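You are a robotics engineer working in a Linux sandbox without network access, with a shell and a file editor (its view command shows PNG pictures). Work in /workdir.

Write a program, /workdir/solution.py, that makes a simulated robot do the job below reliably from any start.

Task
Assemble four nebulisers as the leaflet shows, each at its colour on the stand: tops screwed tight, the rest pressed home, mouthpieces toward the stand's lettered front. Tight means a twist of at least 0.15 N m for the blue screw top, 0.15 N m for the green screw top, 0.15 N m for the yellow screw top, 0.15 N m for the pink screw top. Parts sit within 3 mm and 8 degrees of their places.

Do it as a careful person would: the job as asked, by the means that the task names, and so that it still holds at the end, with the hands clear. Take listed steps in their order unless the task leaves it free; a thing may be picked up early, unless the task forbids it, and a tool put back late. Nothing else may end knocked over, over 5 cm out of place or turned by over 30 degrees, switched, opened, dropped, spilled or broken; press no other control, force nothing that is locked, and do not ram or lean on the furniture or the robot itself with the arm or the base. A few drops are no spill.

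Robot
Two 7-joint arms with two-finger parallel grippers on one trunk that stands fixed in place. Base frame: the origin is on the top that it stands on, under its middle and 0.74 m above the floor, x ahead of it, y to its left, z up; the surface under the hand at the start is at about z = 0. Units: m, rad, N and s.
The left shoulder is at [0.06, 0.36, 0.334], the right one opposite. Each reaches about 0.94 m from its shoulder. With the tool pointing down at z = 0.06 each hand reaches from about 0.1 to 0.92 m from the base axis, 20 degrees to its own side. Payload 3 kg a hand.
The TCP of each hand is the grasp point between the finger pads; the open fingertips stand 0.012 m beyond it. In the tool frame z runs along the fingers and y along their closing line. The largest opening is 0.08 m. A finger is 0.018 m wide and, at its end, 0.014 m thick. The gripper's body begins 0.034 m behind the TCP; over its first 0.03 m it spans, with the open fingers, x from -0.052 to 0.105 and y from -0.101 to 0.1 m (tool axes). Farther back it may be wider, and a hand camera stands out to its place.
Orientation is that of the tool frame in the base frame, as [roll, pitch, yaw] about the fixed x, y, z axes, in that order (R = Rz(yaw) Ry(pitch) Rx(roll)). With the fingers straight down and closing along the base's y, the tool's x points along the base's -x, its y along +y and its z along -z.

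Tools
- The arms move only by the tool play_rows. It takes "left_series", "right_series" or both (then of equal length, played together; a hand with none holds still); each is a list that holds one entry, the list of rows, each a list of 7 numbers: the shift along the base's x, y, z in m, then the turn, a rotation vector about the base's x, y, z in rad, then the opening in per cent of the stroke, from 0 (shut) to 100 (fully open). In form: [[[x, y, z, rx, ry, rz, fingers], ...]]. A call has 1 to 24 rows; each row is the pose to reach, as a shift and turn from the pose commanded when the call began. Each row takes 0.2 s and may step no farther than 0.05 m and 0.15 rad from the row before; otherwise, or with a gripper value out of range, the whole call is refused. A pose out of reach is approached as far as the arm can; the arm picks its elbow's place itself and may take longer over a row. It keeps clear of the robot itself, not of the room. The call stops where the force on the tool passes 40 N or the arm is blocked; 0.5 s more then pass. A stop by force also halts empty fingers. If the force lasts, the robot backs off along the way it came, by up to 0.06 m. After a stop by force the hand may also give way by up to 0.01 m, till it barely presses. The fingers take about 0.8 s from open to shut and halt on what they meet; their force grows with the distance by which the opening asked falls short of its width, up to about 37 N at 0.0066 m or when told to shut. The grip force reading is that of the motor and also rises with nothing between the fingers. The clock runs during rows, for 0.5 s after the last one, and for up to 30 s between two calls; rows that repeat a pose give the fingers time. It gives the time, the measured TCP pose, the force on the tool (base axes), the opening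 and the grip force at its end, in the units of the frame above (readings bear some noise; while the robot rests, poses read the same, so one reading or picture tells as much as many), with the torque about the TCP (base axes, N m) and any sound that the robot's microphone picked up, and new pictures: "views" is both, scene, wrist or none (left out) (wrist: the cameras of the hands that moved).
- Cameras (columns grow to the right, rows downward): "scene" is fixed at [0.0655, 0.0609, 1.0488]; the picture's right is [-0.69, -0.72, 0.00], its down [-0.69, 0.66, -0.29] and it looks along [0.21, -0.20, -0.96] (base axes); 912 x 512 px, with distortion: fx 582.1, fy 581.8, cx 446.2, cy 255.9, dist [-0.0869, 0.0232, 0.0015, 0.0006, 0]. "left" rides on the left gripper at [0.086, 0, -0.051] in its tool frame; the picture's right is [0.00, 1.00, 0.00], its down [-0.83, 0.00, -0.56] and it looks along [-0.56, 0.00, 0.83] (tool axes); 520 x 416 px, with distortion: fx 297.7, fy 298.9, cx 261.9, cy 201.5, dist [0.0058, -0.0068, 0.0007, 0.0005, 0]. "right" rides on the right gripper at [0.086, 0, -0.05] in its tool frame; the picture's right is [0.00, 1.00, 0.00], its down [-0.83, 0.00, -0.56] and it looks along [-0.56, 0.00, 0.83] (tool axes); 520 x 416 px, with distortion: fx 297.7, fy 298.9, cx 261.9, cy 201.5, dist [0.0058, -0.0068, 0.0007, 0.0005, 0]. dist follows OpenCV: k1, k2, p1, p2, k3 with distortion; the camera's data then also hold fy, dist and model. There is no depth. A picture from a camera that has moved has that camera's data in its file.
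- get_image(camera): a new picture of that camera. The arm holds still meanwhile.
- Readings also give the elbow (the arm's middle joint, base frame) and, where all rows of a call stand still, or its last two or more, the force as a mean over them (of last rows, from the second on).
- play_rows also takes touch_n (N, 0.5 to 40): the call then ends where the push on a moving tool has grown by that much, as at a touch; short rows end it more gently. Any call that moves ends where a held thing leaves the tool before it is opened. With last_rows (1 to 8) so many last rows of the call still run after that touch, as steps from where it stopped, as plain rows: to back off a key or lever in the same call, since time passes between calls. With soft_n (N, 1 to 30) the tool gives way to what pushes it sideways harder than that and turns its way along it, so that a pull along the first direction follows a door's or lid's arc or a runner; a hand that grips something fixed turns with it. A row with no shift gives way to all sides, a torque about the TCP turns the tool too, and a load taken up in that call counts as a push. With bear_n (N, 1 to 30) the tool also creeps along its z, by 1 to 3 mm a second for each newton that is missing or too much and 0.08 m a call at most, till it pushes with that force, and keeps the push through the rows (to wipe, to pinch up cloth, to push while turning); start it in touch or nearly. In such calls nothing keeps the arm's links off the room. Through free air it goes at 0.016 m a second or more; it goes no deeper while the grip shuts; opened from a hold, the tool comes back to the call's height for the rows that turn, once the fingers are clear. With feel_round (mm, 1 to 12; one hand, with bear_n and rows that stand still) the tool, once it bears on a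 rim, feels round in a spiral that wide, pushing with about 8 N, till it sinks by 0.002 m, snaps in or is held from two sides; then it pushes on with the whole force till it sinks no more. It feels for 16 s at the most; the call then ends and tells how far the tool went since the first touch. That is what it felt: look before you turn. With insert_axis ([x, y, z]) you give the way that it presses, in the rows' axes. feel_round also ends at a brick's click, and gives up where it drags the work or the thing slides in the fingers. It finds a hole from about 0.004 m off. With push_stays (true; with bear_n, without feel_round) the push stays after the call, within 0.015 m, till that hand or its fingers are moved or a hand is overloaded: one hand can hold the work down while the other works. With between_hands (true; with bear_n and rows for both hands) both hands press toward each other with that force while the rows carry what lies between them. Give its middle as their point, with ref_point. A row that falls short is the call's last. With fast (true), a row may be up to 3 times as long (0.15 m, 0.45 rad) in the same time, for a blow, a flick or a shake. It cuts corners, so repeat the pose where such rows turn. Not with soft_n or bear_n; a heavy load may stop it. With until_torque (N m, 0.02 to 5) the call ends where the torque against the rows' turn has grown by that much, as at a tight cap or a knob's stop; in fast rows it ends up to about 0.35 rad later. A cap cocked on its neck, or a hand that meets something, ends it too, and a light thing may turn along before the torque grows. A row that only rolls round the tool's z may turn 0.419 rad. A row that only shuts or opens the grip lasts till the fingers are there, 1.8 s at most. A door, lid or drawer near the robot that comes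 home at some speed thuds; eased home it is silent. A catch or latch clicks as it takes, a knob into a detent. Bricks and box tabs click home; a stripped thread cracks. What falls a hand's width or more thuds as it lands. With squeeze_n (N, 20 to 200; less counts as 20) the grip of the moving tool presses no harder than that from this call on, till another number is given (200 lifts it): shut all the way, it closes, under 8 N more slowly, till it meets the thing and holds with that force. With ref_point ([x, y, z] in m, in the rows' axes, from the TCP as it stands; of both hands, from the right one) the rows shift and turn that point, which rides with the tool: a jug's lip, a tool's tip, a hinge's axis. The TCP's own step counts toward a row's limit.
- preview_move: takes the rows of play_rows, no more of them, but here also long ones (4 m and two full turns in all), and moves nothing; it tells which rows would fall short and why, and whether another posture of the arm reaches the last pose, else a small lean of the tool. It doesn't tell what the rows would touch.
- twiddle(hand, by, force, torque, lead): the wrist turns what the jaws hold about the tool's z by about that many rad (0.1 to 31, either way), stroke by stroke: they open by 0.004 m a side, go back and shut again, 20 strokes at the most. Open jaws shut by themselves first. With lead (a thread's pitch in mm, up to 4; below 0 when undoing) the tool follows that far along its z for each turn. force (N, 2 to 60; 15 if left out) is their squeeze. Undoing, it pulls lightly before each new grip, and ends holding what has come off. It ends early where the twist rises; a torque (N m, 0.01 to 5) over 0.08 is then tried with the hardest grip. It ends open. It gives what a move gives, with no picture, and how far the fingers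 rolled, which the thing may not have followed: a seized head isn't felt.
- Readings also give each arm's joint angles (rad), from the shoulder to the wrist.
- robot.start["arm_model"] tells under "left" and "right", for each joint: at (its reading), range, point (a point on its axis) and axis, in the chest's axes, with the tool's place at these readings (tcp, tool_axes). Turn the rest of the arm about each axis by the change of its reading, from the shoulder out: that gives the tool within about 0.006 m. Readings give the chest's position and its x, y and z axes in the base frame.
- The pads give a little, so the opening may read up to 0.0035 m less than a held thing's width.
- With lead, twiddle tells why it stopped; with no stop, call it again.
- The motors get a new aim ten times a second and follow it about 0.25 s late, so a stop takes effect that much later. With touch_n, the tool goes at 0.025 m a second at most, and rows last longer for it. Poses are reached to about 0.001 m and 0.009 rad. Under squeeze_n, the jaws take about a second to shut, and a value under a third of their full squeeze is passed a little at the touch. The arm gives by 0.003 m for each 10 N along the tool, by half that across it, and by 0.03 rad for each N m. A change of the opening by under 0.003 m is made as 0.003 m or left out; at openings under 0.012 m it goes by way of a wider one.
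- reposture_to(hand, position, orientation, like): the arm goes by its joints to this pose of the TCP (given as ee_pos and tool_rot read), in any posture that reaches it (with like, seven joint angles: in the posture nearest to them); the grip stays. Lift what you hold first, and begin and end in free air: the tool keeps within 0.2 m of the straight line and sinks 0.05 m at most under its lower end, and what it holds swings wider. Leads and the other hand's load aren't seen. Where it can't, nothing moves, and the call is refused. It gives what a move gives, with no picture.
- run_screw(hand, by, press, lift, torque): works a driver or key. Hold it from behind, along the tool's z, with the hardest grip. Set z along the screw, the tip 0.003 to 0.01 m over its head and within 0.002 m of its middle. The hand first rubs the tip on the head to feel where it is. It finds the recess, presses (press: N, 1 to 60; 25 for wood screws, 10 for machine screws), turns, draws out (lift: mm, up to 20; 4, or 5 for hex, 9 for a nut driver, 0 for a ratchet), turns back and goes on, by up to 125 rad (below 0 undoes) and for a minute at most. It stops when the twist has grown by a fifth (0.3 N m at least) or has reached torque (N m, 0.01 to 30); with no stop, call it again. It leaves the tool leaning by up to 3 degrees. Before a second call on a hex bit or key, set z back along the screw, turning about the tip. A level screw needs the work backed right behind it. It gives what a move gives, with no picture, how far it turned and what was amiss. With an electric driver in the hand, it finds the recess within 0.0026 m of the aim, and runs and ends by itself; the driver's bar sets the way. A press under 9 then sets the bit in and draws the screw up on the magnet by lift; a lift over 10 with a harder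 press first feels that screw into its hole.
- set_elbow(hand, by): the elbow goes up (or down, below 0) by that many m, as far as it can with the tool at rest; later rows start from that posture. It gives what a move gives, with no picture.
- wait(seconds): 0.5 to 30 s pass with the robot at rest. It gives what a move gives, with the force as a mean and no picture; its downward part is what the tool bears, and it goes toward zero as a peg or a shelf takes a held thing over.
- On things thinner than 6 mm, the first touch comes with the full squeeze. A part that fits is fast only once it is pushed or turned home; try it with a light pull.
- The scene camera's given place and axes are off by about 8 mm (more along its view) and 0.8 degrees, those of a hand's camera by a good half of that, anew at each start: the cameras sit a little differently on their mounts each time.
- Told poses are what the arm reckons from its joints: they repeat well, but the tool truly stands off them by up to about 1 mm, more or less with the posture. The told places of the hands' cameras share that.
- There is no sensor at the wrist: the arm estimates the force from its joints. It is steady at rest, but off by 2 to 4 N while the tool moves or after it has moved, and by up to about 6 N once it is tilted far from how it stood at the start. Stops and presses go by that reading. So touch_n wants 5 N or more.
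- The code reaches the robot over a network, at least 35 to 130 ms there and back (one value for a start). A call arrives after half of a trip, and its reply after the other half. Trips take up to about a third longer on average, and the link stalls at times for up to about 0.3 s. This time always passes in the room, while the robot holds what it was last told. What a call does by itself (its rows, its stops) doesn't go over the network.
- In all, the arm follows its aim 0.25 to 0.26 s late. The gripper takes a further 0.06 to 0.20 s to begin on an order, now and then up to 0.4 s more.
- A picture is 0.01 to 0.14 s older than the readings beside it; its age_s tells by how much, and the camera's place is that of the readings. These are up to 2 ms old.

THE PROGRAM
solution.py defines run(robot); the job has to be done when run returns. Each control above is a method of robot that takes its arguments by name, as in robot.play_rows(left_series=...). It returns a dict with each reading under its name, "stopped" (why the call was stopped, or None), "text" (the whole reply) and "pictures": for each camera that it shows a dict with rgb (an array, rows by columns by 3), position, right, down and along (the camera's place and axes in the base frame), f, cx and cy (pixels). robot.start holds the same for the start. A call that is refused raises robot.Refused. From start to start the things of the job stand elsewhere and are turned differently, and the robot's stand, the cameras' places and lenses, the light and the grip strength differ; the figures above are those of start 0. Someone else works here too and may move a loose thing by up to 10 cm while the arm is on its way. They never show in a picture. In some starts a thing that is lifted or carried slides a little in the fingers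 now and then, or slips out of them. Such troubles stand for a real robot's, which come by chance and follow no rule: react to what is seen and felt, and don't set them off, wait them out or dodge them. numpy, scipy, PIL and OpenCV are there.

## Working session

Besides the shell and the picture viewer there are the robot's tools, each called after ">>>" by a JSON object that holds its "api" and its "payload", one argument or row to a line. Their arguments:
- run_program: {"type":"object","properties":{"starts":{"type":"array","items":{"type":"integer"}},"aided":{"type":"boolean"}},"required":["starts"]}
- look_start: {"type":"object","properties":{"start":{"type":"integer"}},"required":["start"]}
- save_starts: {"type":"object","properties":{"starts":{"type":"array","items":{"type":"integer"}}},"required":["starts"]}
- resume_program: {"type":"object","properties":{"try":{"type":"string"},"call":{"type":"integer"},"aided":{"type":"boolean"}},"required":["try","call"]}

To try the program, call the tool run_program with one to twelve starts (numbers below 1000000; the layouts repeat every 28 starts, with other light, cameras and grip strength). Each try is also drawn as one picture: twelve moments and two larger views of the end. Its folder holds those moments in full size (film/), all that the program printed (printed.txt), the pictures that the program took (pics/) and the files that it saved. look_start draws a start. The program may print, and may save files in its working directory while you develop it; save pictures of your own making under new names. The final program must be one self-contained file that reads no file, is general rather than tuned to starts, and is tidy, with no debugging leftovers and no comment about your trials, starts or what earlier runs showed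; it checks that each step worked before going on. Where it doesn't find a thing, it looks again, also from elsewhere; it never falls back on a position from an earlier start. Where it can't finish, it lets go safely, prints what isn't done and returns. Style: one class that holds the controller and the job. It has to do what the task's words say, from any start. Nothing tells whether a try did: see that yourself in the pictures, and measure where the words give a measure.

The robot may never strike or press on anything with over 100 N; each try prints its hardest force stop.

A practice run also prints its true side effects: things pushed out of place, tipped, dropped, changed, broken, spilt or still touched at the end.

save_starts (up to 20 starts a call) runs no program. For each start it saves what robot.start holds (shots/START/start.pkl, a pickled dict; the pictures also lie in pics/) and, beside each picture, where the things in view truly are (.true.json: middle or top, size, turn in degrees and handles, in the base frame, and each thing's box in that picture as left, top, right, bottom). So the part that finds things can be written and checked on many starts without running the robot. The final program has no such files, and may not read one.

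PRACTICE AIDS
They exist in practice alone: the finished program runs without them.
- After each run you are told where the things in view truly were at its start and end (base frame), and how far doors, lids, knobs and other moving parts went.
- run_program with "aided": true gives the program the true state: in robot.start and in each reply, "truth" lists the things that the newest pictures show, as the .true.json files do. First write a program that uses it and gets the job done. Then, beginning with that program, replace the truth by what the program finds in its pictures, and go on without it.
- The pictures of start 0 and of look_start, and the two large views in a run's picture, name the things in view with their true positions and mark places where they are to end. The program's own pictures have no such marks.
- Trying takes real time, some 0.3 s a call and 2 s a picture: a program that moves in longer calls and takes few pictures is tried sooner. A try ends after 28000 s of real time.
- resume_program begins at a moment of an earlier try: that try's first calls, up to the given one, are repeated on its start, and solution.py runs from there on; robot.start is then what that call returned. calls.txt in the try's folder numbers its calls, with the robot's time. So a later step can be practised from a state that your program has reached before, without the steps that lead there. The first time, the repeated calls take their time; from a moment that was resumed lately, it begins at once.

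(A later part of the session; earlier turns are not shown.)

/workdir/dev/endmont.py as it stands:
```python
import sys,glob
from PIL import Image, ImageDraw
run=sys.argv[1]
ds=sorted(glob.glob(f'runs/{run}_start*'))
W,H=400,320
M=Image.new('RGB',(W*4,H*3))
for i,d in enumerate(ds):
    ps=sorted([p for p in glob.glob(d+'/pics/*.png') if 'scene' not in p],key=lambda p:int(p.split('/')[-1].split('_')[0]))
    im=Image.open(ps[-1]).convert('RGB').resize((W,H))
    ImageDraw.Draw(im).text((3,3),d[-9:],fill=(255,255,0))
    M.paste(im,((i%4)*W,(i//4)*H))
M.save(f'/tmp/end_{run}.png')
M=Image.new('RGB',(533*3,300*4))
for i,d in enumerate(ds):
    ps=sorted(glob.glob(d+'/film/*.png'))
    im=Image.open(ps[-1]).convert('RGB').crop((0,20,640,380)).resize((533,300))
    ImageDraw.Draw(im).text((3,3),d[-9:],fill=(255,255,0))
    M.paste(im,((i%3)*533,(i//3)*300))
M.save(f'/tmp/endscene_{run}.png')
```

View /tmp/end_047.png

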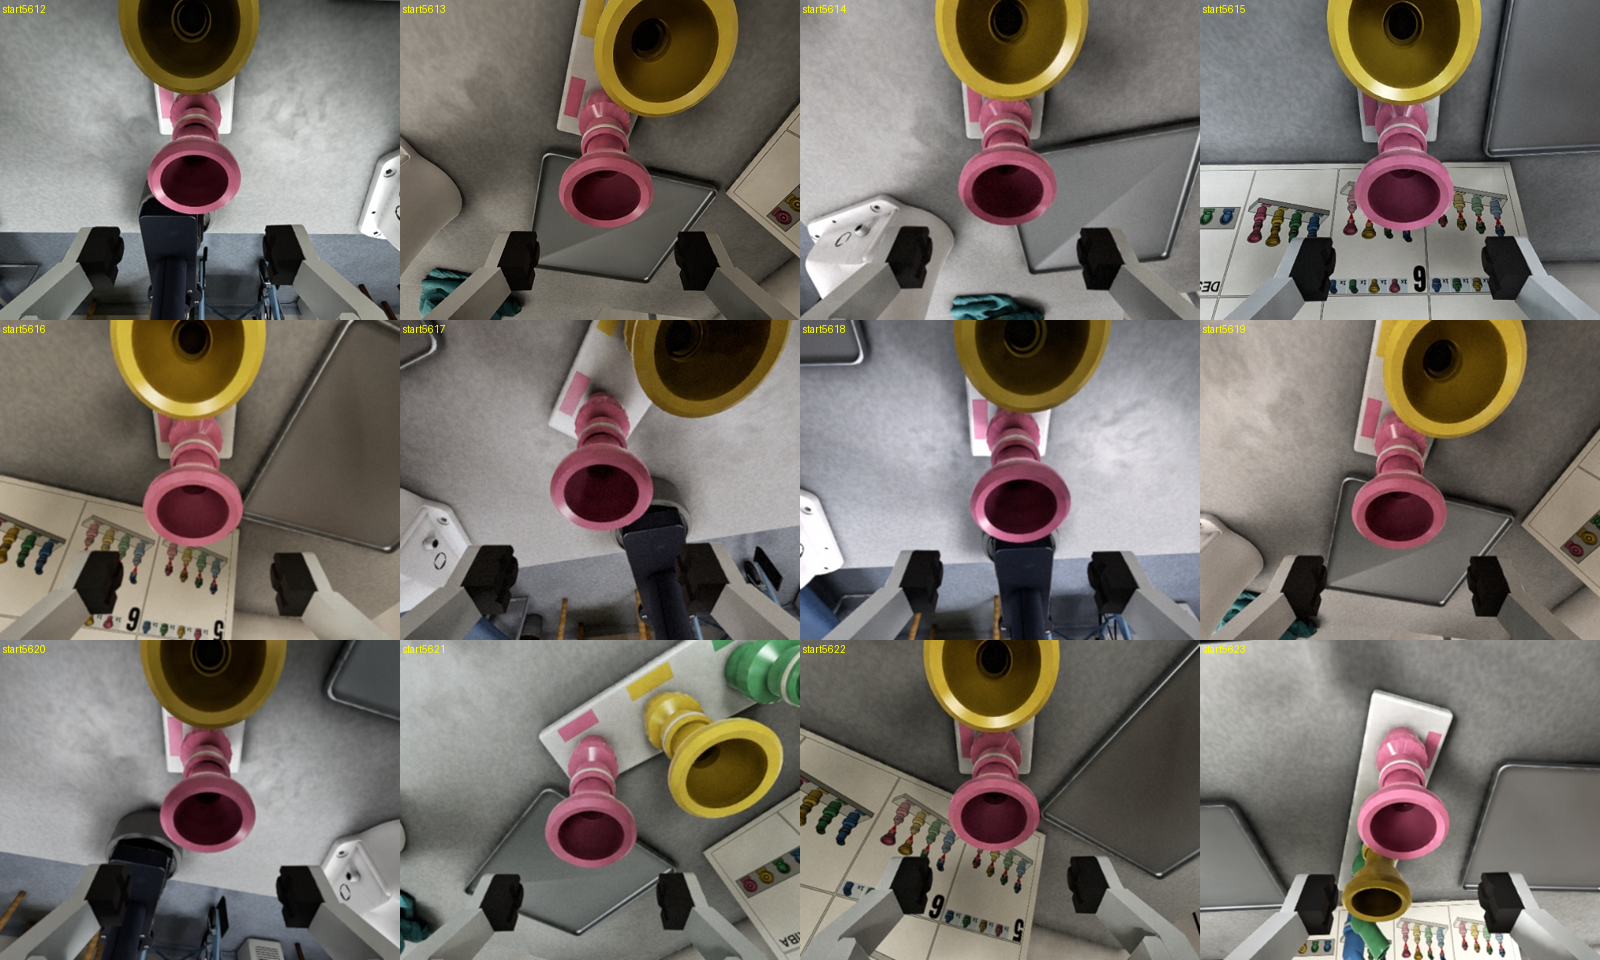

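View /tmp/endscene_047.png

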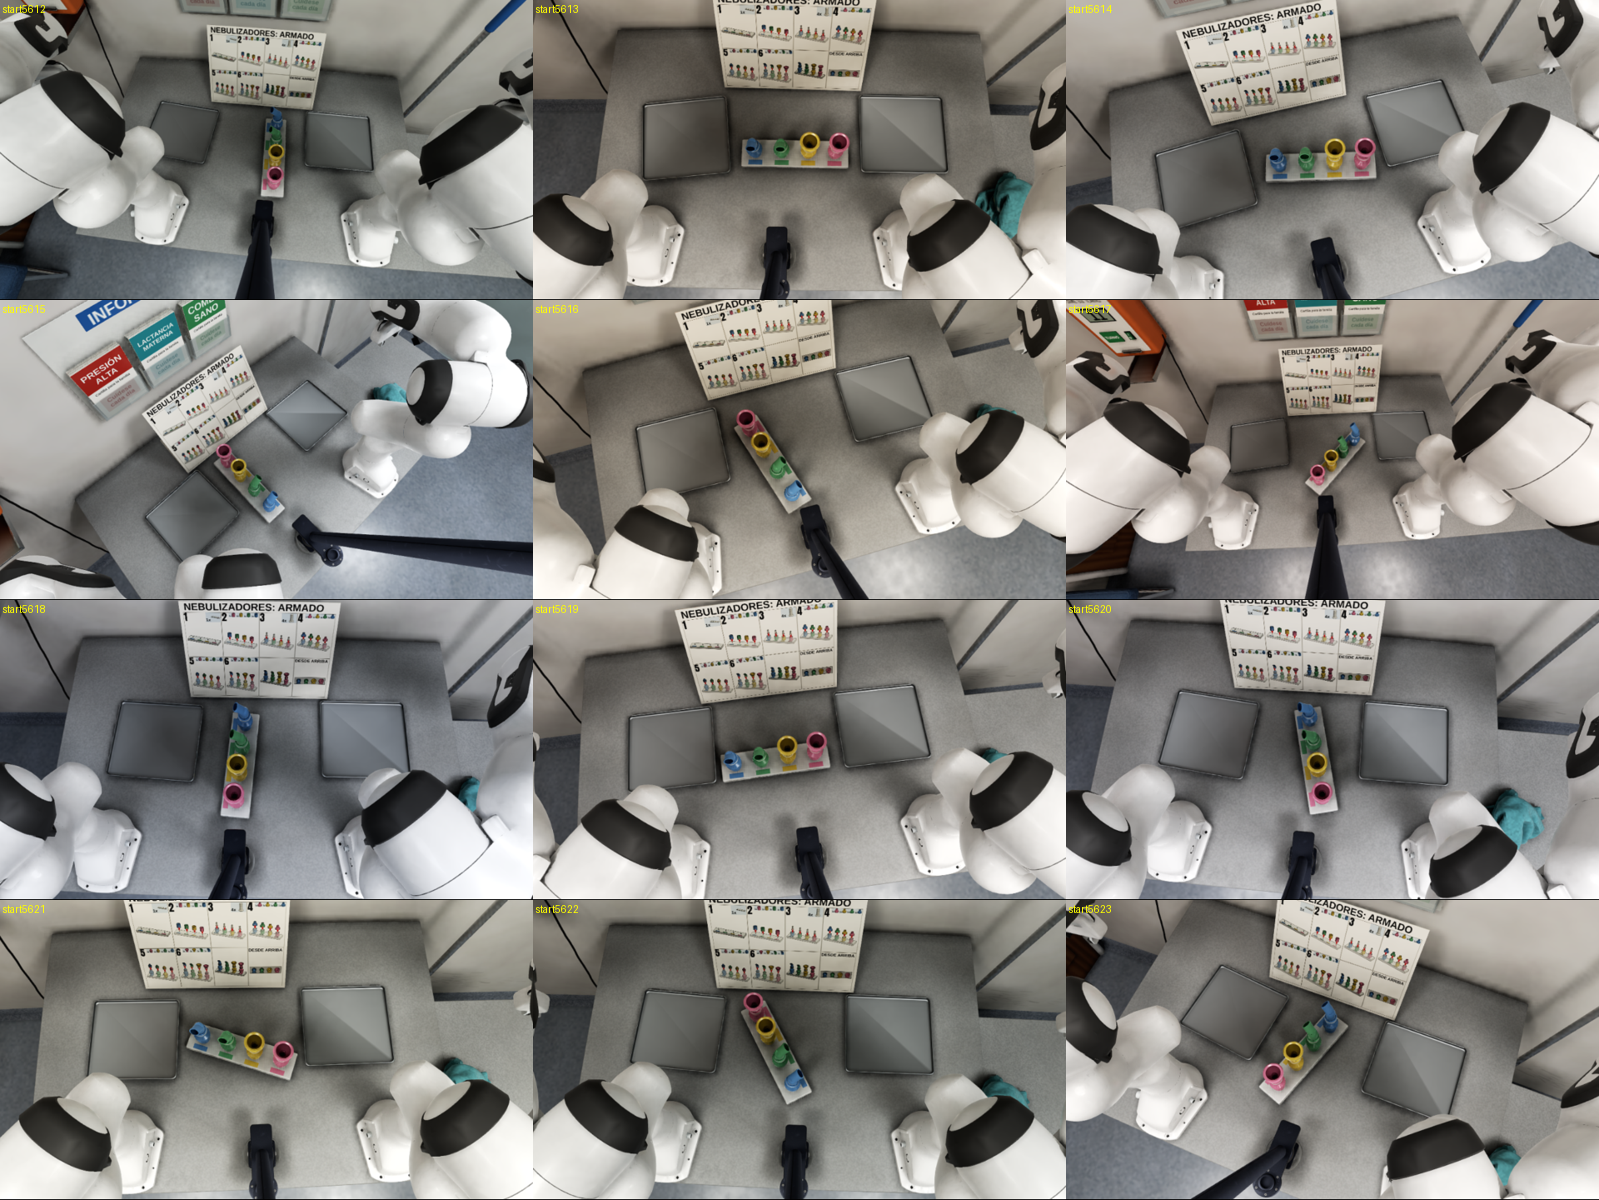

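>>> {"api": "run_program", "payload": {
  "starts": [5624,5625,5626,5627,5628,5629,5630,5631,5632,5633,5634,5635]
}}

```text
start 5624: the program ran to its end; ended at 1556 s after 874 calls; force stops 0; side effects: none; picture: runs/048_start5624/film.png
truly, at the start (base frame, m): nebuliser stand middle [0.261, 0.022, 0.017], turned -28.0 degrees; jet cone middle [0.287, -0.174, 0.019], turned 97.0 degrees; jet cone middle [0.245, 0.386, 0.023], turned -81.0 degrees; jet cone middle [0.355, -0.405, 0.023], turned -90.0 degrees; jet cone middle [0.338, 0.28, 0.023], turned -81.0 degrees; blue nebuliser cup middle [0.329, 0.339, 0.025], turned -81.0 degrees; blue screw top middle [0.403, 0.351, 0.024], turned -81.0 degrees; blue valve chamber middle [0.43, -0.225, 0.024], turned -90.0 degrees; blue mouthpiece middle [0.257, 0.266, 0.03], turned -81.0 degrees; green nebuliser cup middle [0.355, -0.285, 0.025], turned -90.0 degrees; green screw top middle [0.43, -0.345, 0.024], turned -90.0 degrees; green valve chamber middle [0.348, 0.22, 0.024], turned -81.0 degrees; green mouthpiece middle [0.273, -0.225, 0.03], turned -90.0 degrees; yellow nebuliser cup middle [0.412, 0.292, 0.025], turned -81.0 degrees; yellow screw top middle [0.255, 0.327, 0.024], turned -81.0 degrees; yellow valve chamber middle [0.355, -0.225, 0.024], turned -90.0 degrees
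truly, at the end (base frame, m): nebuliser stand middle [0.26, 0.023, 0.017], turned -28.0 degrees; blue screw top middle [0.16, 0.078, 0.072], turned -125.0 degrees; blue valve chamber middle [0.16, 0.078, 0.097], turned -119.0 degrees; blue mouthpiece middle [0.157, 0.071, 0.13], turned -28.0 degrees; green nebuliser cup middle [0.227, 0.042, 0.043], turned -101.0 degrees; green screw top middle [0.227, 0.042, 0.072], turned -140.0 degrees; green valve chamber middle [0.227, 0.042, 0.097], turned -110.0 degrees; green mouthpiece middle [0.224, 0.035, 0.13], turned -27.0 degrees; yellow nebuliser cup middle [0.294, 0.006, 0.043], turned -140.0 degrees; yellow screw top middle [0.294, 0.006, 0.072], turned -23.0 degrees; yellow valve chamber middle [0.294, 0.006, 0.097], turned -88.0 degrees; yellow infant mask middle [0.294, 0.006, 0.127], turned -118.0 degrees; pink nebuliser cup middle [0.361, -0.029, 0.043], turned -22.0 degrees; pink screw top middle [0.361, -0.029, 0.072], turned -139.0 degrees; pink valve chamber middle [0.361, -0.029, 0.097], turned -88.0 degrees; pink infant mask middle [0.361, -0.029, 0.127], turned -149.0 degrees

start 5625: the program ran to its end; ended at 1660 s after 919 calls; force stops 0; side effects: none; picture: runs/048_start5625/film.png
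truly, at the start (base frame, m): nebuliser stand middle [0.24, -0.005, 0.017], turned 167.0 degrees; jet cone middle [0.23, -0.219, 0.019], turned -163.0 degrees; jet cone middle [0.218, 0.376, 0.023], turned -93.0 degrees; jet cone middle [0.305, -0.455, 0.023], turned -90.0 degrees; jet cone middle [0.287, 0.253, 0.023], turned -93.0 degrees; blue nebuliser cup middle [0.29, 0.313, 0.025], turned -93.0 degrees; blue screw top middle [0.365, 0.309, 0.024], turned -93.0 degrees; blue valve chamber middle [0.38, -0.275, 0.024], turned -90.0 degrees; blue mouthpiece middle [0.204, 0.257, 0.03], turned -93.0 degrees; green nebuliser cup middle [0.305, -0.335, 0.025], turned -90.0 degrees; green screw top middle [0.38, -0.395, 0.024], turned -90.0 degrees; green valve chamber middle [0.284, 0.193, 0.024], turned -93.0 degrees; green mouthpiece middle [0.223, -0.275, 0.03], turned -90.0 degrees; yellow nebuliser cup middle [0.362, 0.249, 0.025], turned -93.0 degrees; yellow screw top middle [0.215, 0.317, 0.024], turned -93.0 degrees; yellow valve chamber middle [0.305, -0.275, 0.024], turned -90.0 degrees
truly, at the end (base frame, m): nebuliser stand middle [0.239, -0.005, 0.017], turned 166.0 degrees; blue nebuliser cup middle [0.35, -0.034, 0.043], turned -178.0 degrees; blue screw top middle [0.35, -0.034, 0.072], turned 171.0 degrees; blue valve chamber middle [0.35, -0.034, 0.097], turned 75.0 degrees; blue mouthpiece middle [0.351, -0.027, 0.13], turned 167.0 degrees; green screw top middle [0.276, -0.016, 0.072], turned 31.0 degrees; green valve chamber middle [0.276, -0.016, 0.097], turned -137.0 degrees; green mouthpiece middle [0.278, -0.009, 0.13], turned 165.0 degrees; yellow screw top middle [0.202, 0.003, 0.072], turned -20.0 degrees; yellow valve chamber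 middle [0.202, 0.003, 0.097], turned -58.0 degrees; yellow infant mask middle [0.202, 0.003, 0.127], turned 76.0 degrees; pink nebuliser cup middle [0.128, 0.021, 0.043], turned 144.0 degrees; pink screw top middle [0.128, 0.021, 0.072], turned 146.0 degrees; pink valve chamber middle [0.128, 0.021, 0.097], turned 164.0 degrees; pink infant mask middle [0.128, 0.021, 0.127], turned 150.0 degrees; teal pyjama top middle [0.09, -0.664, 0.031], its own corners (two of the hem, then the upper outer ends) [[0.02, -0.667, 0.002], [0.081, -0.666, 0.002], [0.12, -0.761, 0.001], [0.033, -0.584, 0.005]], the middle of its top edge [0.174, -0.663, 0.003], 19% lying open
blue top: a part is not where it was

start 5626: the program ran to its end; ended at 1548 s after 899 calls; force stops 0; side effects: none; picture: runs/048_start5626/film.png
truly, at the start (base frame, m): nebuliser stand middle [0.232, 0.04, 0.017], turned 159.0 degrees; jet cone middle [0.251, -0.352, 0.023], turned 11.0 degrees; jet cone middle [0.257, 0.386, 0.023], turned -93.0 degrees; jet cone middle [0.355, -0.405, 0.023], turned -90.0 degrees; jet cone middle [0.326, 0.262, 0.023], turned -93.0 degrees; blue nebuliser cup middle [0.329, 0.322, 0.025], turned -93.0 degrees; blue screw top middle [0.404, 0.318, 0.024], turned -93.0 degrees; blue valve chamber middle [0.43, -0.225, 0.024], turned -90.0 degrees; blue mouthpiece middle [0.243, 0.266, 0.03], turned -93.0 degrees; green nebuliser cup middle [0.355, -0.285, 0.025], turned -90.0 degrees; green screw top middle [0.43, -0.345, 0.024], turned -90.0 degrees; green valve chamber middle [0.323, 0.202, 0.024], turned -93.0 degrees; green mouthpiece middle [0.273, -0.225, 0.03], turned -90.0 degrees; yellow nebuliser cup middle [0.401, 0.258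, 0.025], turned -93.0 degrees; yellow screw top middle [0.254, 0.326, 0.024], turned -93.0 degrees; yellow valve chamber middle [0.355, -0.225, 0.024], turned -90.0 degrees
truly, at the end (base frame, m): nebuliser stand middle [0.232, 0.038, 0.017], turned 159.0 degrees; blue nebuliser cup middle [0.337, -0.005, 0.043], turned 163.0 degrees; blue screw top middle [0.337, -0.005, 0.072], turned 42.0 degrees; blue valve chamber middle [0.337, -0.005, 0.097], turned 70.0 degrees; blue mouthpiece middle [0.34, 0.002, 0.13], turned 157.0 degrees; green nebuliser cup middle [0.266, 0.023, 0.043], turned -137.0 degrees; green screw top middle [0.266, 0.023, 0.072], turned 43.0 degrees; green valve chamber middle [0.266, 0.023, 0.097], turned 172.0 degrees; green mouthpiece middle [0.269, 0.03, 0.13], turned 160.0 degrees; yellow nebuliser cup middle [0.195, 0.05, 0.043], turned 68.0 degrees; yellow screw top middle [0.195, 0.05, 0.072], turned -23.0 degrees; yellow valve chamber middle [0.195, 0.05, 0.097], turned 84.0 degrees; yellow infant mask middle [0.195, 0.05, 0.127], turned -51.0 degrees; pink nebuliser cup middle [0.124, 0.077, 0.043], turned -152.0 degrees; pink screw top middle [0.124, 0.077, 0.072], turned 87.0 degrees; pink valve chamber middle [0.124, 0.077, 0.097], turned -53.0 degrees
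blue cup: a part is not where it was

start 5627: the program ran to its end; ended at 1484 s after 877 calls; force stops 0; side effects: none; picture: runs/048_start5627/film.png
truly, at the start (base frame, m): nebuliser stand middle [0.272, 0.063, 0.017], turned 50.0 degrees; jet cone middle [0.247, -0.251, 0.023], turned 93.0 degrees; jet cone middle [0.266, 0.454, 0.023], turned -86.0 degrees; jet cone middle [0.35, -0.318, 0.023], turned -90.0 degrees; jet cone middle [0.349, 0.34, 0.023], turned -86.0 degrees; blue nebuliser cup middle [0.345, 0.399, 0.025], turned -86.0 degrees; blue screw top middle [0.42, 0.404, 0.024], turned -86.0 degrees; blue valve chamber middle [0.425, -0.138, 0.024], turned -90.0 degrees; blue mouthpiece middle [0.266, 0.334, 0.03], turned -86.0 degrees; green nebuliser cup middle [0.35, -0.198, 0.025], turned -90.0 degrees; green screw top middle [0.425, -0.258, 0.024], turned -90.0 degrees; green valve chamber middle [0.352, 0.28, 0.024], turned -86.0 degrees; green mouthpiece middle [0.268, -0.138, 0.03], turned -90.0 degrees; yellow nebuliser cup middle [0.423, 0.344, 0.025], turned -86.0 degrees; yellow screw top middle [0.27, 0.395, 0.024], turned -86.0 degrees; yellow valve chamber middle [0.35, -0.138, 0.024], turned -90.0 degrees
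truly, at the end (base frame, m): nebuliser stand middle [0.27, 0.063, 0.017], turned 50.0 degrees; blue nebuliser cup middle [0.196, -0.023, 0.043], turned 157.0 degrees; blue screw top middle [0.196, -0.023, 0.072], turned 53.0 degrees; blue valve chamber middle [0.196, -0.023, 0.097], turned -40.0 degrees; blue mouthpiece middle [0.201, -0.028, 0.13], turned 50.0 degrees; green nebuliser cup middle [0.245, 0.035, 0.043], turned -67.0 degrees; green screw top middle [0.245, 0.035, 0.072], turned -68.0 degrees; green valve chamber middle [0.245, 0.035, 0.097], turned 157.0 degrees; green mouthpiece middle [0.25, 0.03, 0.13], turned 50.0 degrees; yellow nebuliser cup middle [0.293, 0.093, 0.043], turned 56.0 degrees; yellow screw top middle [0.293, 0.093, 0.072], turned -92.0 degrees; yellow valve chamber middle [0.293, 0.093, 0.097], turned -40.0 degrees; yellow infant mask middle [0.293, 0.093, 0.127], turned -40.0 degrees; pink nebuliser cup middle [0.342, 0.151, 0.043], turned -174.0 degrees; pink screw top middle [0.342, 0.151, 0.072], turned 36.0 degrees; pink valve chamber middle [0.342, 0.151, 0.097], turned -37.0 degrees

start 5628: the program ran to its end; ended at 1651 s after 915 calls; force stops 0; side effects: none; picture: runs/048_start5628/film.png
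truly, at the start (base frame, m): nebuliser stand middle [0.236, -0.189, 0.017], turned 159.0 degrees; jet cone middle [0.28, -0.495, 0.023], turned -90.0 degrees; jet cone middle [0.268, 0.23, 0.023], turned -93.0 degrees; jet cone middle [0.355, -0.555, 0.023], turned -90.0 degrees; jet cone middle [0.335, 0.106, 0.023], turned -93.0 degrees; blue nebuliser cup middle [0.339, 0.166, 0.025], turned -93.0 degrees; blue screw top middle [0.414, 0.161, 0.024], turned -93.0 degrees; blue valve chamber middle [0.43, -0.375, 0.024], turned -90.0 degrees; blue mouthpiece middle [0.253, 0.111, 0.03], turned -93.0 degrees; green nebuliser cup middle [0.355, -0.435, 0.025], turned -90.0 degrees; green screw top middle [0.43, -0.495, 0.024], turned -90.0 degrees; green valve chamber middle [0.332, 0.046, 0.024], turned -93.0 degrees; green mouthpiece middle [0.273, -0.375, 0.03], turned -90.0 degrees; yellow nebuliser cup middle [0.41, 0.101, 0.025], turned -93.0 degrees; yellow screw top middle [0.264, 0.17, 0.024], turned -93.0 degrees; yellow valve chamber middle [0.355, -0.375, 0.024], turned -90.0 degrees
truly, at the end (base frame, m): nebuliser stand middle [0.234, -0.19, 0.017], turned 160.0 degrees; blue nebuliser cup middle [0.341, -0.232, 0.043], turned -162.0 degrees; blue screw top middle [0.341, -0.232, 0.072], turned -164.0 degrees; blue valve chamber middle [0.341, -0.232, 0.097], turned -81.0 degrees; blue mouthpiece middle [0.343, -0.225, 0.13], turned 159.0 degrees; green nebuliser cup middle [0.269, -0.205, 0.043], turned -144.0 degrees; green screw top middle [0.269, -0.205, 0.072], turned -147.0 degrees; green valve chamber middle [0.269, -0.205, 0.097], turned 132.0 degrees; green mouthpiece middle [0.272, -0.198, 0.13], turned 159.0 degrees; yellow nebuliser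 cup middle [0.198, -0.178, 0.043], turned -173.0 degrees; yellow screw top middle [0.198, -0.178, 0.072], turned -116.0 degrees; yellow valve chamber middle [0.198, -0.178, 0.097], turned -82.0 degrees; yellow infant mask middle [0.198, -0.178, 0.127], turned -48.0 degrees; pink nebuliser cup middle [0.127, -0.152, 0.043], turned -125.0 degrees; pink screw top middle [0.127, -0.152, 0.072], turned -54.0 degrees; pink valve chamber middle [0.127, -0.152, 0.097], turned 67.0 degrees
yellow cup: a part is not where it was

start 5629: the program ran to its end; ended at 1707 s after 886 calls; force stops 0; side effects: none; picture: runs/048_start5629/film.png
truly, at the start (base frame, m): nebuliser stand middle [0.277, 0.06, 0.017], turned -88.0 degrees; jet cone middle [0.193, -0.297, 0.019], turned -142.0 degrees; jet cone middle [0.28, 0.455, 0.023], turned -90.0 degrees; jet cone middle [0.355, -0.355, 0.023], turned -90.0 degrees; jet cone middle [0.355, 0.335, 0.023], turned -90.0 degrees; blue nebuliser cup middle [0.355, 0.395, 0.025], turned -90.0 degrees; blue screw top middle [0.43, 0.395, 0.024], turned -90.0 degrees; blue valve chamber middle [0.43, -0.175, 0.024], turned -90.0 degrees; blue mouthpiece middle [0.273, 0.335, 0.03], turned -90.0 degrees; green nebuliser cup middle [0.355, -0.235, 0.025], turned -90.0 degrees; green screw top middle [0.43, -0.295, 0.024], turned -90.0 degrees; green valve chamber middle [0.355, 0.275, 0.024], turned -90.0 degrees; green mouthpiece middle [0.268, -0.174, 0.017], turned 43.0 degrees; yellow nebuliser cup middle [0.43, 0.335, 0.025], turned -90.0 degrees; yellow screw top middle [0.28, 0.395, 0.024], turned -90.0 degrees; yellow valve chamber middle [0.355, -0.175, 0.024], turned -90.0 degrees
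truly, at the end (base frame, m): nebuliser stand middle [0.275, 0.057, 0.017], turned -88.0 degrees; blue nebuliser cup middle [0.272, 0.171, 0.043], turned 145.0 degrees; blue screw top middle [0.272, 0.171, 0.072], turned -140.0 degrees; blue valve chamber middle [0.272, 0.171, 0.097], turned -118.0 degrees; blue mouthpiece middle [0.265, 0.171, 0.13], turned -87.0 degrees; green nebuliser cup middle [0.275, 0.095, 0.043], turned -40.0 degrees; green screw top middle [0.275, 0.095, 0.072], turned 174.0 degrees; green valve chamber middle [0.275, 0.095, 0.097], turned -178.0 degrees; green mouthpiece middle [0.268, 0.095, 0.13], turned -88.0 degrees; yellow nebuliser cup middle [0.279, 0.019, 0.043], turned 137.0 degrees; yellow screw top middle [0.279, 0.019, 0.072], turned 169.0 degrees; yellow valve chamber middle [0.279, 0.019, 0.097], turned -177.0 degrees; yellow infant mask middle [0.279, 0.019, 0.127], turned -117.0 degrees; pink nebuliser cup middle [0.282, -0.057, 0.043], turned 155.0 degrees; pink screw top middle [0.282, -0.057, 0.072], turned 143.0 degrees; pink valve chamber middle [0.282, -0.057, 0.097], turned -178.0 degrees

start 5630: the program ran to its end; ended at 1527 s after 857 calls; force stops 0; side effects: none; picture: runs/048_start5630/film.png
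truly, at the start (base frame, m): nebuliser stand middle [0.227, 0.099, 0.017], turned 7.0 degrees; jet cone middle [0.28, -0.295, 0.023], turned -90.0 degrees; jet cone middle [0.274, 0.421, 0.023], turned -98.0 degrees; jet cone middle [0.355, -0.355, 0.023], turned -90.0 degrees; jet cone middle [0.332, 0.292, 0.023], turned -98.0 degrees; blue nebuliser cup middle [0.34, 0.351, 0.025], turned -98.0 degrees; blue screw top middle [0.414, 0.341, 0.024], turned -98.0 degrees; blue valve chamber middle [0.43, -0.175, 0.024], turned -90.0 degrees; blue mouthpiece middle [0.25, 0.303, 0.03], turned -98.0 degrees; green nebuliser cup middle [0.355, -0.235, 0.025], turned -90.0 degrees; green screw top middle [0.43, -0.295, 0.024], turned -90.0 degrees; green valve chamber middle [0.324, 0.233, 0.024], turned -98.0 degrees; green mouthpiece middle [0.273, -0.175, 0.03], turned -90.0 degrees; yellow nebuliser cup middle [0.406, 0.282, 0.025], turned -98.0 degrees; yellow screw top middle [0.266, 0.362, 0.024], turned -98.0 degrees; yellow valve chamber middle [0.355, -0.175, 0.024], turned -90.0 degrees
truly, at the end (base frame, m): nebuliser stand middle [0.226, 0.1, 0.017], turned 7.0 degrees; blue screw top middle [0.113, 0.088, 0.072], turned 92.0 degrees; blue valve chamber middle [0.113, 0.088, 0.097], turned -53.0 degrees; blue mouthpiece middle [0.113, 0.08, 0.13], turned 7.0 degrees; green screw top middle [0.188, 0.098, 0.072], turned -106.0 degrees; green valve chamber middle [0.188, 0.098, 0.097], turned -90.0 degrees; green mouthpiece middle [0.189, 0.09, 0.13], turned 7.0 degrees; yellow screw top middle [0.263, 0.107, 0.072], turned -75.0 degrees; yellow valve chamber middle [0.263, 0.107, 0.097], turned -83.0 degrees; yellow infant mask middle [0.263,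 0.107, 0.127], turned -83.0 degrees; pink nebuliser cup middle [0.339, 0.117, 0.043], turned 153.0 degrees; pink screw top middle [0.339, 0.117, 0.072], turned 21.0 degrees; pink valve chamber middle [0.339, 0.117, 0.097], turned -95.0 degrees; pink infant mask middle [0.339, 0.117, 0.127], turned -92.0 degrees; teal pyjama top middle [0.14, -0.564, 0.031], its own corners (two of the hem, then the upper outer ends) [[0.07, -0.567, 0.002], [0.131, -0.566, 0.002], [0.17, -0.661, 0.001], [0.083, -0.484, 0.005]], the middle of its top edge [0.224, -0.563, 0.003], 19% lying open; washed parts tray middle [0.336, 0.322, 0.007], turned -98.0 degrees
pink top: a part is not where it was

start 5631: the program ran to its end; ended at 1610 s after 907 calls; force stops 0; side effects: none; picture: runs/048_start5631/film.png
truly, at the start (base frame, m): nebuliser stand middle [0.283, -0.102, 0.017], turned 3.0 degrees; jet cone middle [0.26, 0.334, 0.023], turned -88.0 degrees; jet cone middle [0.355, -0.455, 0.023], turned -90.0 degrees; jet cone middle [0.338, 0.216, 0.023], turned -88.0 degrees; blue nebuliser cup middle [0.337, 0.276, 0.025], turned -88.0 degrees; blue screw top middle [0.412, 0.278, 0.024], turned -88.0 degrees; blue valve chamber middle [0.43, -0.275, 0.024], turned -90.0 degrees; blue mouthpiece middle [0.256, 0.214, 0.03], turned -88.0 degrees; green nebuliser cup middle [0.355, -0.335, 0.025], turned -90.0 degrees; green screw top middle [0.43, -0.395, 0.024], turned -90.0 degrees; green valve chamber middle [0.34, 0.156, 0.024], turned -88.0 degrees; green mouthpiece middle [0.273, -0.275, 0.03], turned -90.0 degrees; yellow nebuliser cup middle [0.413, 0.218, 0.025], turned -88.0 degrees; yellow screw top middle [0.262, 0.274, 0.024], turned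 -88.0 degrees; yellow valve chamber middle [0.355, -0.275, 0.024], turned -90.0 degrees; yellow infant mask middle [0.43, -0.455, 0.027], turned -90.0 degrees
truly, at the end (base frame, m): nebuliser stand middle [0.283, -0.102, 0.017], turned 3.0 degrees; blue screw top middle [0.169, -0.106, 0.072], turned 24.0 degrees; blue valve chamber middle [0.169, -0.106, 0.097], turned -103.0 degrees; blue mouthpiece middle [0.169, -0.113, 0.13], turned 2.0 degrees; green screw top middle [0.245, -0.102, 0.072], turned -107.0 degrees; green valve chamber middle [0.245, -0.102, 0.097], turned -87.0 degrees; green mouthpiece middle [0.245, -0.11, 0.13], turned 2.0 degrees; yellow nebuliser cup middle [0.321, -0.099, 0.043], turned -129.0 degrees; yellow screw top middle [0.321, -0.099, 0.072], turned -173.0 degrees; yellow valve chamber middle [0.321, -0.099, 0.097], turned -72.0 degrees; yellow infant mask middle [0.321, -0.099, 0.127], turned -88.0 degrees; pink screw top middle [0.397, -0.095, 0.072], turned -83.0 degrees; pink valve chamber middle [0.397, -0.095, 0.097], turned -86.0 degrees; pink infant mask middle [0.397, -0.095, 0.127], turned -86.0 degrees; teal pyjama top middle [0.141, -0.664, 0.031], its own corners (two of the hem, then the upper outer ends) [[0.07, -0.667, 0.002], [0.131, -0.666, 0.002], [0.17, -0.761, 0.001], [0.083, -0.584, 0.005]], the middle of its top edge [0.224, -0.663, 0.003], 19% lying open; rinsed parts tray middle [0.355, -0.365, 0.007], turned -90.0 degrees

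start 5632: the program ran to its end; ended at 1589 s after 914 calls; force stops 1, the hardest at 48 N; side effects: none; picture: runs/048_start5632/film.png
truly, at the start (base frame, m): nebuliser stand middle [0.264, 0.05, 0.017], turned 28.0 degrees; jet cone middle [0.287, -0.319, 0.023], turned -102.0 degrees; jet cone middle [0.252, 0.421, 0.023], turned -90.0 degrees; jet cone middle [0.355, -0.355, 0.023], turned -90.0 degrees; jet cone middle [0.328, 0.301, 0.023], turned -90.0 degrees; blue nebuliser cup middle [0.327, 0.361, 0.025], turned -90.0 degrees; blue screw top middle [0.402, 0.361, 0.024], turned -90.0 degrees; blue valve chamber middle [0.43, -0.175, 0.024], turned -90.0 degrees; blue mouthpiece middle [0.245, 0.301, 0.03], turned -90.0 degrees; green nebuliser cup middle [0.355, -0.235, 0.025], turned -90.0 degrees; green screw top middle [0.43, -0.295, 0.024], turned -90.0 degrees; green valve chamber middle [0.328, 0.241, 0.024], turned -90.0 degrees; green mouthpiece middle [0.273, -0.175, 0.03], turned -90.0 degrees; yellow nebuliser cup middle [0.403, 0.301, 0.025], turned -90.0 degrees; yellow screw top middle [0.252, 0.361, 0.024], turned -90.0 degrees; yellow valve chamber middle [0.355, -0.175, 0.024], turned -90.0 degrees
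truly, at the end (base frame, m): nebuliser stand middle [0.236, -0.017, 0.017], turned 29.0 degrees; blue screw top middle [0.135, -0.07, 0.072], turned 69.0 degrees; blue valve chamber middle [0.135, -0.07, 0.097], turned -121.0 degrees; blue mouthpiece middle [0.138, -0.077, 0.13], turned 29.0 degrees; green screw top middle [0.201, -0.034, 0.072], turned -94.0 degrees; green valve chamber middle [0.201, -0.034, 0.097], turned -106.0 degrees; green mouthpiece middle [0.205, -0.04, 0.13], turned 29.0 degrees; yellow screw top middle [0.268, 0.003, 0.072], turned -47.0 degrees; yellow valve chamber middle [0.268, 0.003, 0.097], turned -31.0 degrees; yellow infant mask middle [0.268, 0.003, 0.127], turned -61.0 degrees; pink nebuliser cup middle [0.335, 0.039, 0.043], turned -133.0 degrees; pink screw top middle [0.335, 0.039, 0.072], turned 172.0 degrees; pink valve chamber middle [0.335, 0.039, 0.097], turned -61.0 degrees; pink infant mask middle [0.335, 0.039, 0.127], turned -60.0 degrees; teal pyjama top middle [0.14, -0.564, 0.031], its own corners (two of the hem, then the upper outer ends) [[0.07, -0.567, 0.002], [0.131, -0.566, 0.002], [0.17, -0.661, 0.001], [0.083, -0.484, 0.005]], the middle of its top edge [0.224, -0.563, 0.003], 19% lying open; washed parts tray middle [0.327, 0.331, 0.007], turned -90.0 degrees
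blue cup: the stand's labels don't agree between the views

start 5633: the program ran to its end; ended at 1646 s after 937 calls; force stops 0; side effects: none; picture: runs/048_start5633/film.png
truly, at the start (base frame, m): nebuliser stand middle [0.275, -0.047, 0.017], turned -96.0 degrees; jet cone middle [0.224, -0.49, 0.019], turned -21.0 degrees; jet cone middle [0.26, 0.36, 0.023], turned -87.0 degrees; jet cone middle [0.355, -0.455, 0.023], turned -90.0 degrees; jet cone middle [0.341, 0.244, 0.023], turned -87.0 degrees; blue nebuliser cup middle [0.338, 0.303, 0.025], turned -87.0 degrees; blue screw top middle [0.413, 0.307, 0.024], turned -87.0 degrees; blue valve chamber middle [0.43, -0.275, 0.024], turned -90.0 degrees; blue mouthpiece middle [0.259, 0.239, 0.03], turned -87.0 degrees; green nebuliser cup middle [0.355, -0.335, 0.025], turned -90.0 degrees; green screw top middle [0.43, -0.395, 0.024], turned -90.0 degrees; green valve chamber middle [0.344, 0.184, 0.024], turned -87.0 degrees; green mouthpiece middle [0.273, -0.275, 0.03], turned -90.0 degrees; yellow nebuliser cup middle [0.416, 0.247, 0.025], turned -87.0 degrees; yellow screw top middle [0.263, 0.3, 0.024], turned -87.0 degrees; yellow valve chamber middle [0.355, -0.275, 0.024], turned -90.0 degrees
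truly, at the end (base frame, m): nebuliser stand middle [0.275, -0.049, 0.017], turned -96.0 degrees; blue nebuliser cup middle [0.288, 0.064, 0.043], turned -179.0 degrees; blue screw top middle [0.288, 0.064, 0.072], turned 138.0 degrees; blue valve chamber middle [0.288, 0.064, 0.097], turned -126.0 degrees; blue mouthpiece middle [0.28, 0.065, 0.13], turned -96.0 degrees; green nebuliser cup middle [0.28, -0.011, 0.043], turned -25.0 degrees; green screw top middle [0.28, -0.011, 0.072], turned 164.0 degrees; green valve chamber middle [0.28, -0.011, 0.097], turned 177.0 degrees; green mouthpiece middle [0.273, -0.011, 0.13], turned -97.0 degrees; yellow nebuliser cup middle [0.273, -0.087, 0.043], turned 134.0 degrees; yellow screw top middle [0.273, -0.087, 0.072], turned -50.0 degrees; yellow valve chamber middle [0.273, -0.087, 0.097], turned -37.0 degrees; yellow infant mask middle [0.273, -0.087, 0.127], turned 10.0 degrees; pink nebuliser cup middle [0.265, -0.163, 0.043], turned -133.0 degrees; pink screw top middle [0.265, -0.163, 0.072], turned 133.0 degrees; pink valve chamber middle [0.265, -0.163, 0.097], turned 177.0 degrees
yellow mask: a part is not where it was

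start 5634: the program ran to its end; ended at 1630 s after 920 calls; force stops 0; side effects: none; picture: runs/048_start5634/film.png
truly, at the start (base frame, m): nebuliser stand middle [0.275, -0.047, 0.017], turned 22.0 degrees; jet cone middle [0.191, -0.432, 0.019], turned 157.0 degrees; jet cone middle [0.256, 0.367, 0.023], turned -93.0 degrees; jet cone middle [0.355, -0.455, 0.023], turned -90.0 degrees; jet cone middle [0.326, 0.244, 0.023], turned -93.0 degrees; blue nebuliser cup middle [0.328, 0.303, 0.025], turned -93.0 degrees; blue screw top middle [0.403, 0.3, 0.024], turned -93.0 degrees; blue valve chamber middle [0.43, -0.275, 0.024], turned -90.0 degrees; blue mouthpiece middle [0.243, 0.247, 0.03], turned -93.0 degrees; green nebuliser cup middle [0.355, -0.335, 0.025], turned -90.0 degrees; green screw top middle [0.43, -0.395, 0.024], turned -90.0 degrees; green valve chamber middle [0.323, 0.184, 0.024], turned -93.0 degrees; green mouthpiece middle [0.273, -0.275, 0.03], turned -90.0 degrees; yellow nebuliser cup middle [0.4, 0.24, 0.025], turned -93.0 degrees; yellow screw top middle [0.253, 0.307, 0.024], turned -93.0 degrees; yellow valve chamber middle [0.355, -0.275, 0.024], turned -90.0 degrees
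truly, at the end (base frame, m): nebuliser stand middle [0.275, -0.047, 0.017], turned 22.0 degrees; blue screw top middle [0.168, -0.088, 0.072], turned 26.0 degrees; blue valve chamber middle [0.168, -0.088, 0.097], turned -98.0 degrees; blue mouthpiece middle [0.171, -0.095, 0.13], turned 22.0 degrees; green screw top middle [0.239, -0.06, 0.072], turned -23.0 degrees; green valve chamber middle [0.239, -0.06, 0.097], turned -71.0 degrees; green mouthpiece middle [0.242, -0.067, 0.13], turned 21.0 degrees; yellow nebuliser cup middle [0.309, -0.031, 0.043], turned -110.0 degrees; yellow screw top middle [0.309, -0.031, 0.072], turned -51.0 degrees; yellow valve chamber middle [0.309, -0.031, 0.097], turned -23.0 degrees; yellow infant mask middle [0.309, -0.031, 0.127], turned -68.0 degrees; pink nebuliser cup middle [0.38, -0.003, 0.043], turned 93.0 degrees; pink screw top middle [0.38, -0.003, 0.072], turned 167.0 degrees; pink valve chamber middle [0.38, -0.003, 0.097], turned -69.0 degrees; pink infant mask middle [0.38, -0.003, 0.127], turned -71.0 degrees; teal pyjama top middle [0.14, -0.664, 0.031], its own corners (two of the hem, then the upper outer ends) [[0.07, -0.667, 0.002], [0.131, -0.666, 0.002], [0.17, -0.761, 0.001], [0.083, -0.584, 0.005]], the middle of its top edge [0.224, -0.663, 0.003], 19% lying open
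pink valve: a part is not where it was

start 5635: the program ran to its end; ended at 1601 s after 899 calls; force stops 0; side effects: none; picture: runs/048_start5635/film.png
truly, at the start (base frame, m): nebuliser stand middle [0.275, -0.05, 0.017], turned -90.0 degrees; jet cone middle [0.263, 0.37, 0.023], turned -88.0 degrees; jet cone middle [0.355, -0.455, 0.023], turned -90.0 degrees; jet cone middle [0.342, 0.252, 0.023], turned -88.0 degrees; blue nebuliser cup middle [0.34, 0.312, 0.025], turned -88.0 degrees; blue screw top middle [0.415, 0.315, 0.024], turned -88.0 degrees; blue valve chamber middle [0.43, -0.275, 0.024], turned -90.0 degrees; blue mouthpiece middle [0.259, 0.249, 0.03], turned -88.0 degrees; green nebuliser cup middle [0.355, -0.335, 0.025], turned -90.0 degrees; green screw top middle [0.43, -0.395, 0.024], turned -90.0 degrees; green valve chamber middle [0.344, 0.192, 0.024], turned -88.0 degrees; green mouthpiece middle [0.273, -0.275, 0.03], turned -90.0 degrees; yellow nebuliser cup middle [0.417, 0.255, 0.025], turned -88.0 degrees; yellow screw top middle [0.265, 0.31, 0.024], turned -88.0 degrees; yellow valve chamber middle [0.355, -0.275, 0.024], turned -90.0 degrees; yellow infant mask middle [0.43, -0.455, 0.027], turned -90.0 degrees
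truly, at the end (base frame, m): nebuliser stand middle [0.275, -0.051, 0.017], turned -90.0 degrees; blue nebuliser cup middle [0.277, 0.063, 0.043], turned -141.0 degrees; blue screw top middle [0.277, 0.063, 0.072], turned 130.0 degrees; blue valve chamber middle [0.277, 0.063, 0.097], turned -135.0 degrees; blue mouthpiece middle [0.269, 0.063, 0.13], turned -90.0 degrees; green nebuliser cup middle [0.277, -0.013, 0.043], turned 4.0 degrees; green screw top middle [0.277, -0.013, 0.072], turned 169.0 degrees; green valve chamber middle [0.277, -0.013, 0.097], turned -178.0 degrees; green mouthpiece middle [0.269, -0.013, 0.13], turned -90.0 degrees; yellow nebuliser cup middle [0.277, -0.089, 0.043], turned 142.0 degrees; yellow screw top middle [0.277, -0.089, 0.072], turned -52.0 degrees; yellow valve chamber middle [0.277, -0.089, 0.097], turned -30.0 degrees; yellow infant mask middle [0.277, -0.089, 0.127], turned -165.0 degrees; pink nebuliser cup middle [0.277, -0.165, 0.043], turned -32.0 degrees; pink screw top middle [0.277, -0.165, 0.072], turned 116.0 degrees; pink valve chamber middle [0.277, -0.165, 0.097], turned -177.0 degrees
```

```bash
cd /workdir && grep -n twiddle runs/046_start5600/calls.txt | awk '{print $1,$2}' | tr '\n' ';'; echo; ls runs/046_start5600/pics | wc -l; ls runs/046_start5600/pics | sed -n 1,6p; grep -n "def feel" -A22 solution.py
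```

```text
372:372 557.3;374:374 566.6;379:379 578.9;381:381 588.2;383:383 597.5;385:385 606.9;388:388 625.9;437:437 700.0;439:439 709.3;441:441 718.7;444:444 729.0;447:447 739.3;450:450 749.6;452:452 760.7;454:454 777.5;492:492 831.4;497:497 843.6;499:499 852.9;501:501 862.2;503:503 871.6;506:506 882.2;508:508 900.6;620:620 1108.5;624:624 1119.8;626:626 1129.2;628:628 1138.5;633:633 1150.7;638:638 1163.0;641:641 1182.3;
358
000_left.json
000_left.png
000_right.json
000_right.png
000_scene.json
000_scene.png
1358:    def feel(self, hand, rise, touch=9, stride=0.002):
1359-        """Go slowly up or down until something resists; tell whether it did."""
1360-        return bool(self.play(hand, rise * UP, stride=stride, still=0, touch_n=touch))
1361-
1362-    def rise(self, hand, height):
1363-        self.move(hand, self.pose(hand)[0] + height * UP, within=0.01)
1364-
1365-    def glances(self, hand):
1366-        """Views from either side of where a hand stands, and from farther back if it leans."""
1367-        (p, R), room, views = self.pose(hand), self.room(), []
1368-        back = -0.06 * R[:, 2] * [1, 1, 0]
1369-        for side in (1, -1):
1370-            aside = 0.035 * side * R[:, 1]
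1371-            clear = (at for at in (p + back + aside, p + back, p + aside)
1372-                     if self.hand_gap(at, R, self.width(hand), room) > 0.008
1373-                     and np.isfinite(self.chain(hand, [(p, R), (at, R)], room)[0]))
1374-            self.move(hand, next(clear, p), R)
1375-            views.append(self.look(hand))
1376-        self.move(hand, p, R)
1377-        return views
1378-
1379-    def refit(self, views, part, reach):
1380-        """Follow a part in close views; tell how far its foot or its tip was off."""
```

```bash
cd /workdir && md5sum solution.py && python3 dev/endmont.py 048; ls runs/048_start5632/pics | grep png | head -40 | tr '\n' ' '; echo; head -70 runs/048_start5632/calls.txt | tr '\n' ';'; echo; cat runs/048_start5632/pics/$(ls runs/048_start5632/pics | grep json | sed -n 8p) | head -c 800
```

```text
493c5bafa6b25b7658e153a9ed6de495  solution.py
000_left.png 000_right.png 000_scene.png 011_right.png 014_right.png 018_right.png 021_right.png 025_right.png 034_left.png 037_left.png 041_left.png 044_left.png 048_left.png 052_left.png 056_left.png 059_left.png 063_left.png 067_left.png 070_left.png 079_right.png 083_right.png 087_right.png 092_right.png 096_right.png 099_right.png 105_right.png 109_right.png 115_right.png 118_right.png 122_right.png 130_left.png 133_left.png 136_left.png 140_left.png 143_left.png 150_right.png 154_right.png 157_right.png 161_right.png 164_right.png 
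1 1.8 s play_rows;2 3.5 s play_rows;3 4.3 s play_rows;4 5.6 s reposture_to;5 7.6 s reposture_to;6 8.7 s wait;7 10.2 s reposture_to;8 11.3 s wait;9 11.4 s get_image;10 13.1 s reposture_to;11 14.2 s wait;12 14.3 s get_image;13 17.5 s reposture_to;14 18.6 s wait;15 18.7 s get_image;16 21.0 s reposture_to;17 22.1 s wait;18 22.2 s get_image;19 24.9 s reposture_to;20 26.0 s wait;21 26.1 s get_image;22 27.1 s play_rows;23 29.9 s reposture_to;24 31.1 s wait;25 33.2 s reposture_to;26 36.2 s reposture_to;27 37.3 s wait;28 37.4 s get_image;29 39.6 s reposture_to;30 40.7 s wait;31 40.8 s get_image;32 42.5 s reposture_to;33 43.6 s wait;34 43.7 s get_image;35 45.4 s reposture_to;36 46.5 s wait;37 46.6 s get_image;38 49.3 s reposture_to;39 50.5 s wait;40 50.6 s get_image;41 54.0 s reposture_to;42 55.2 s wait;43 55.3 s get_image;44 61.7 s reposture_to;45 62.8 s wait;46 62.9 s get_image;47 65.2 s reposture_to;48 66.3 s wait;49 66.4 s get_image;50 69.5 s reposture_to;51 70.6 s wait;52 70.7 s get_image;53 73.9 s reposture_to;54 75.0 s wait;55 75.1 s get_image;56 78.2 s reposture_to;57 79.4 s wait;58 79.5 s get_image;59 83.0 s reposture_to;60 84.4 s reposture_to;61 85.5 s wait;62 88.7 s reposture_to;63 90.6 s reposture_to;64 91.7 s wait;65 91.8 s get_image;66 94.1 s reposture_to;67 95.2 s wait;68 95.3 s get_image;69 98.4 s reposture_to;70 99.5 s wait;
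{"position": [0.2199, -0.2706, 0.3587], "right": [-0.4981, 0.8671, 0.001], "down": [0.8671, 0.4981, -0.0002], "along": [-0.0007, 0.0008, -1.0], "f": 297.7, "cx": 261.9, "cy": 201.5, "fy": 298.9, "dist": [0.0058, -0.0068, 0.0007, 0.0005, 0], "model": "radial", "age_s": 0.115}
```

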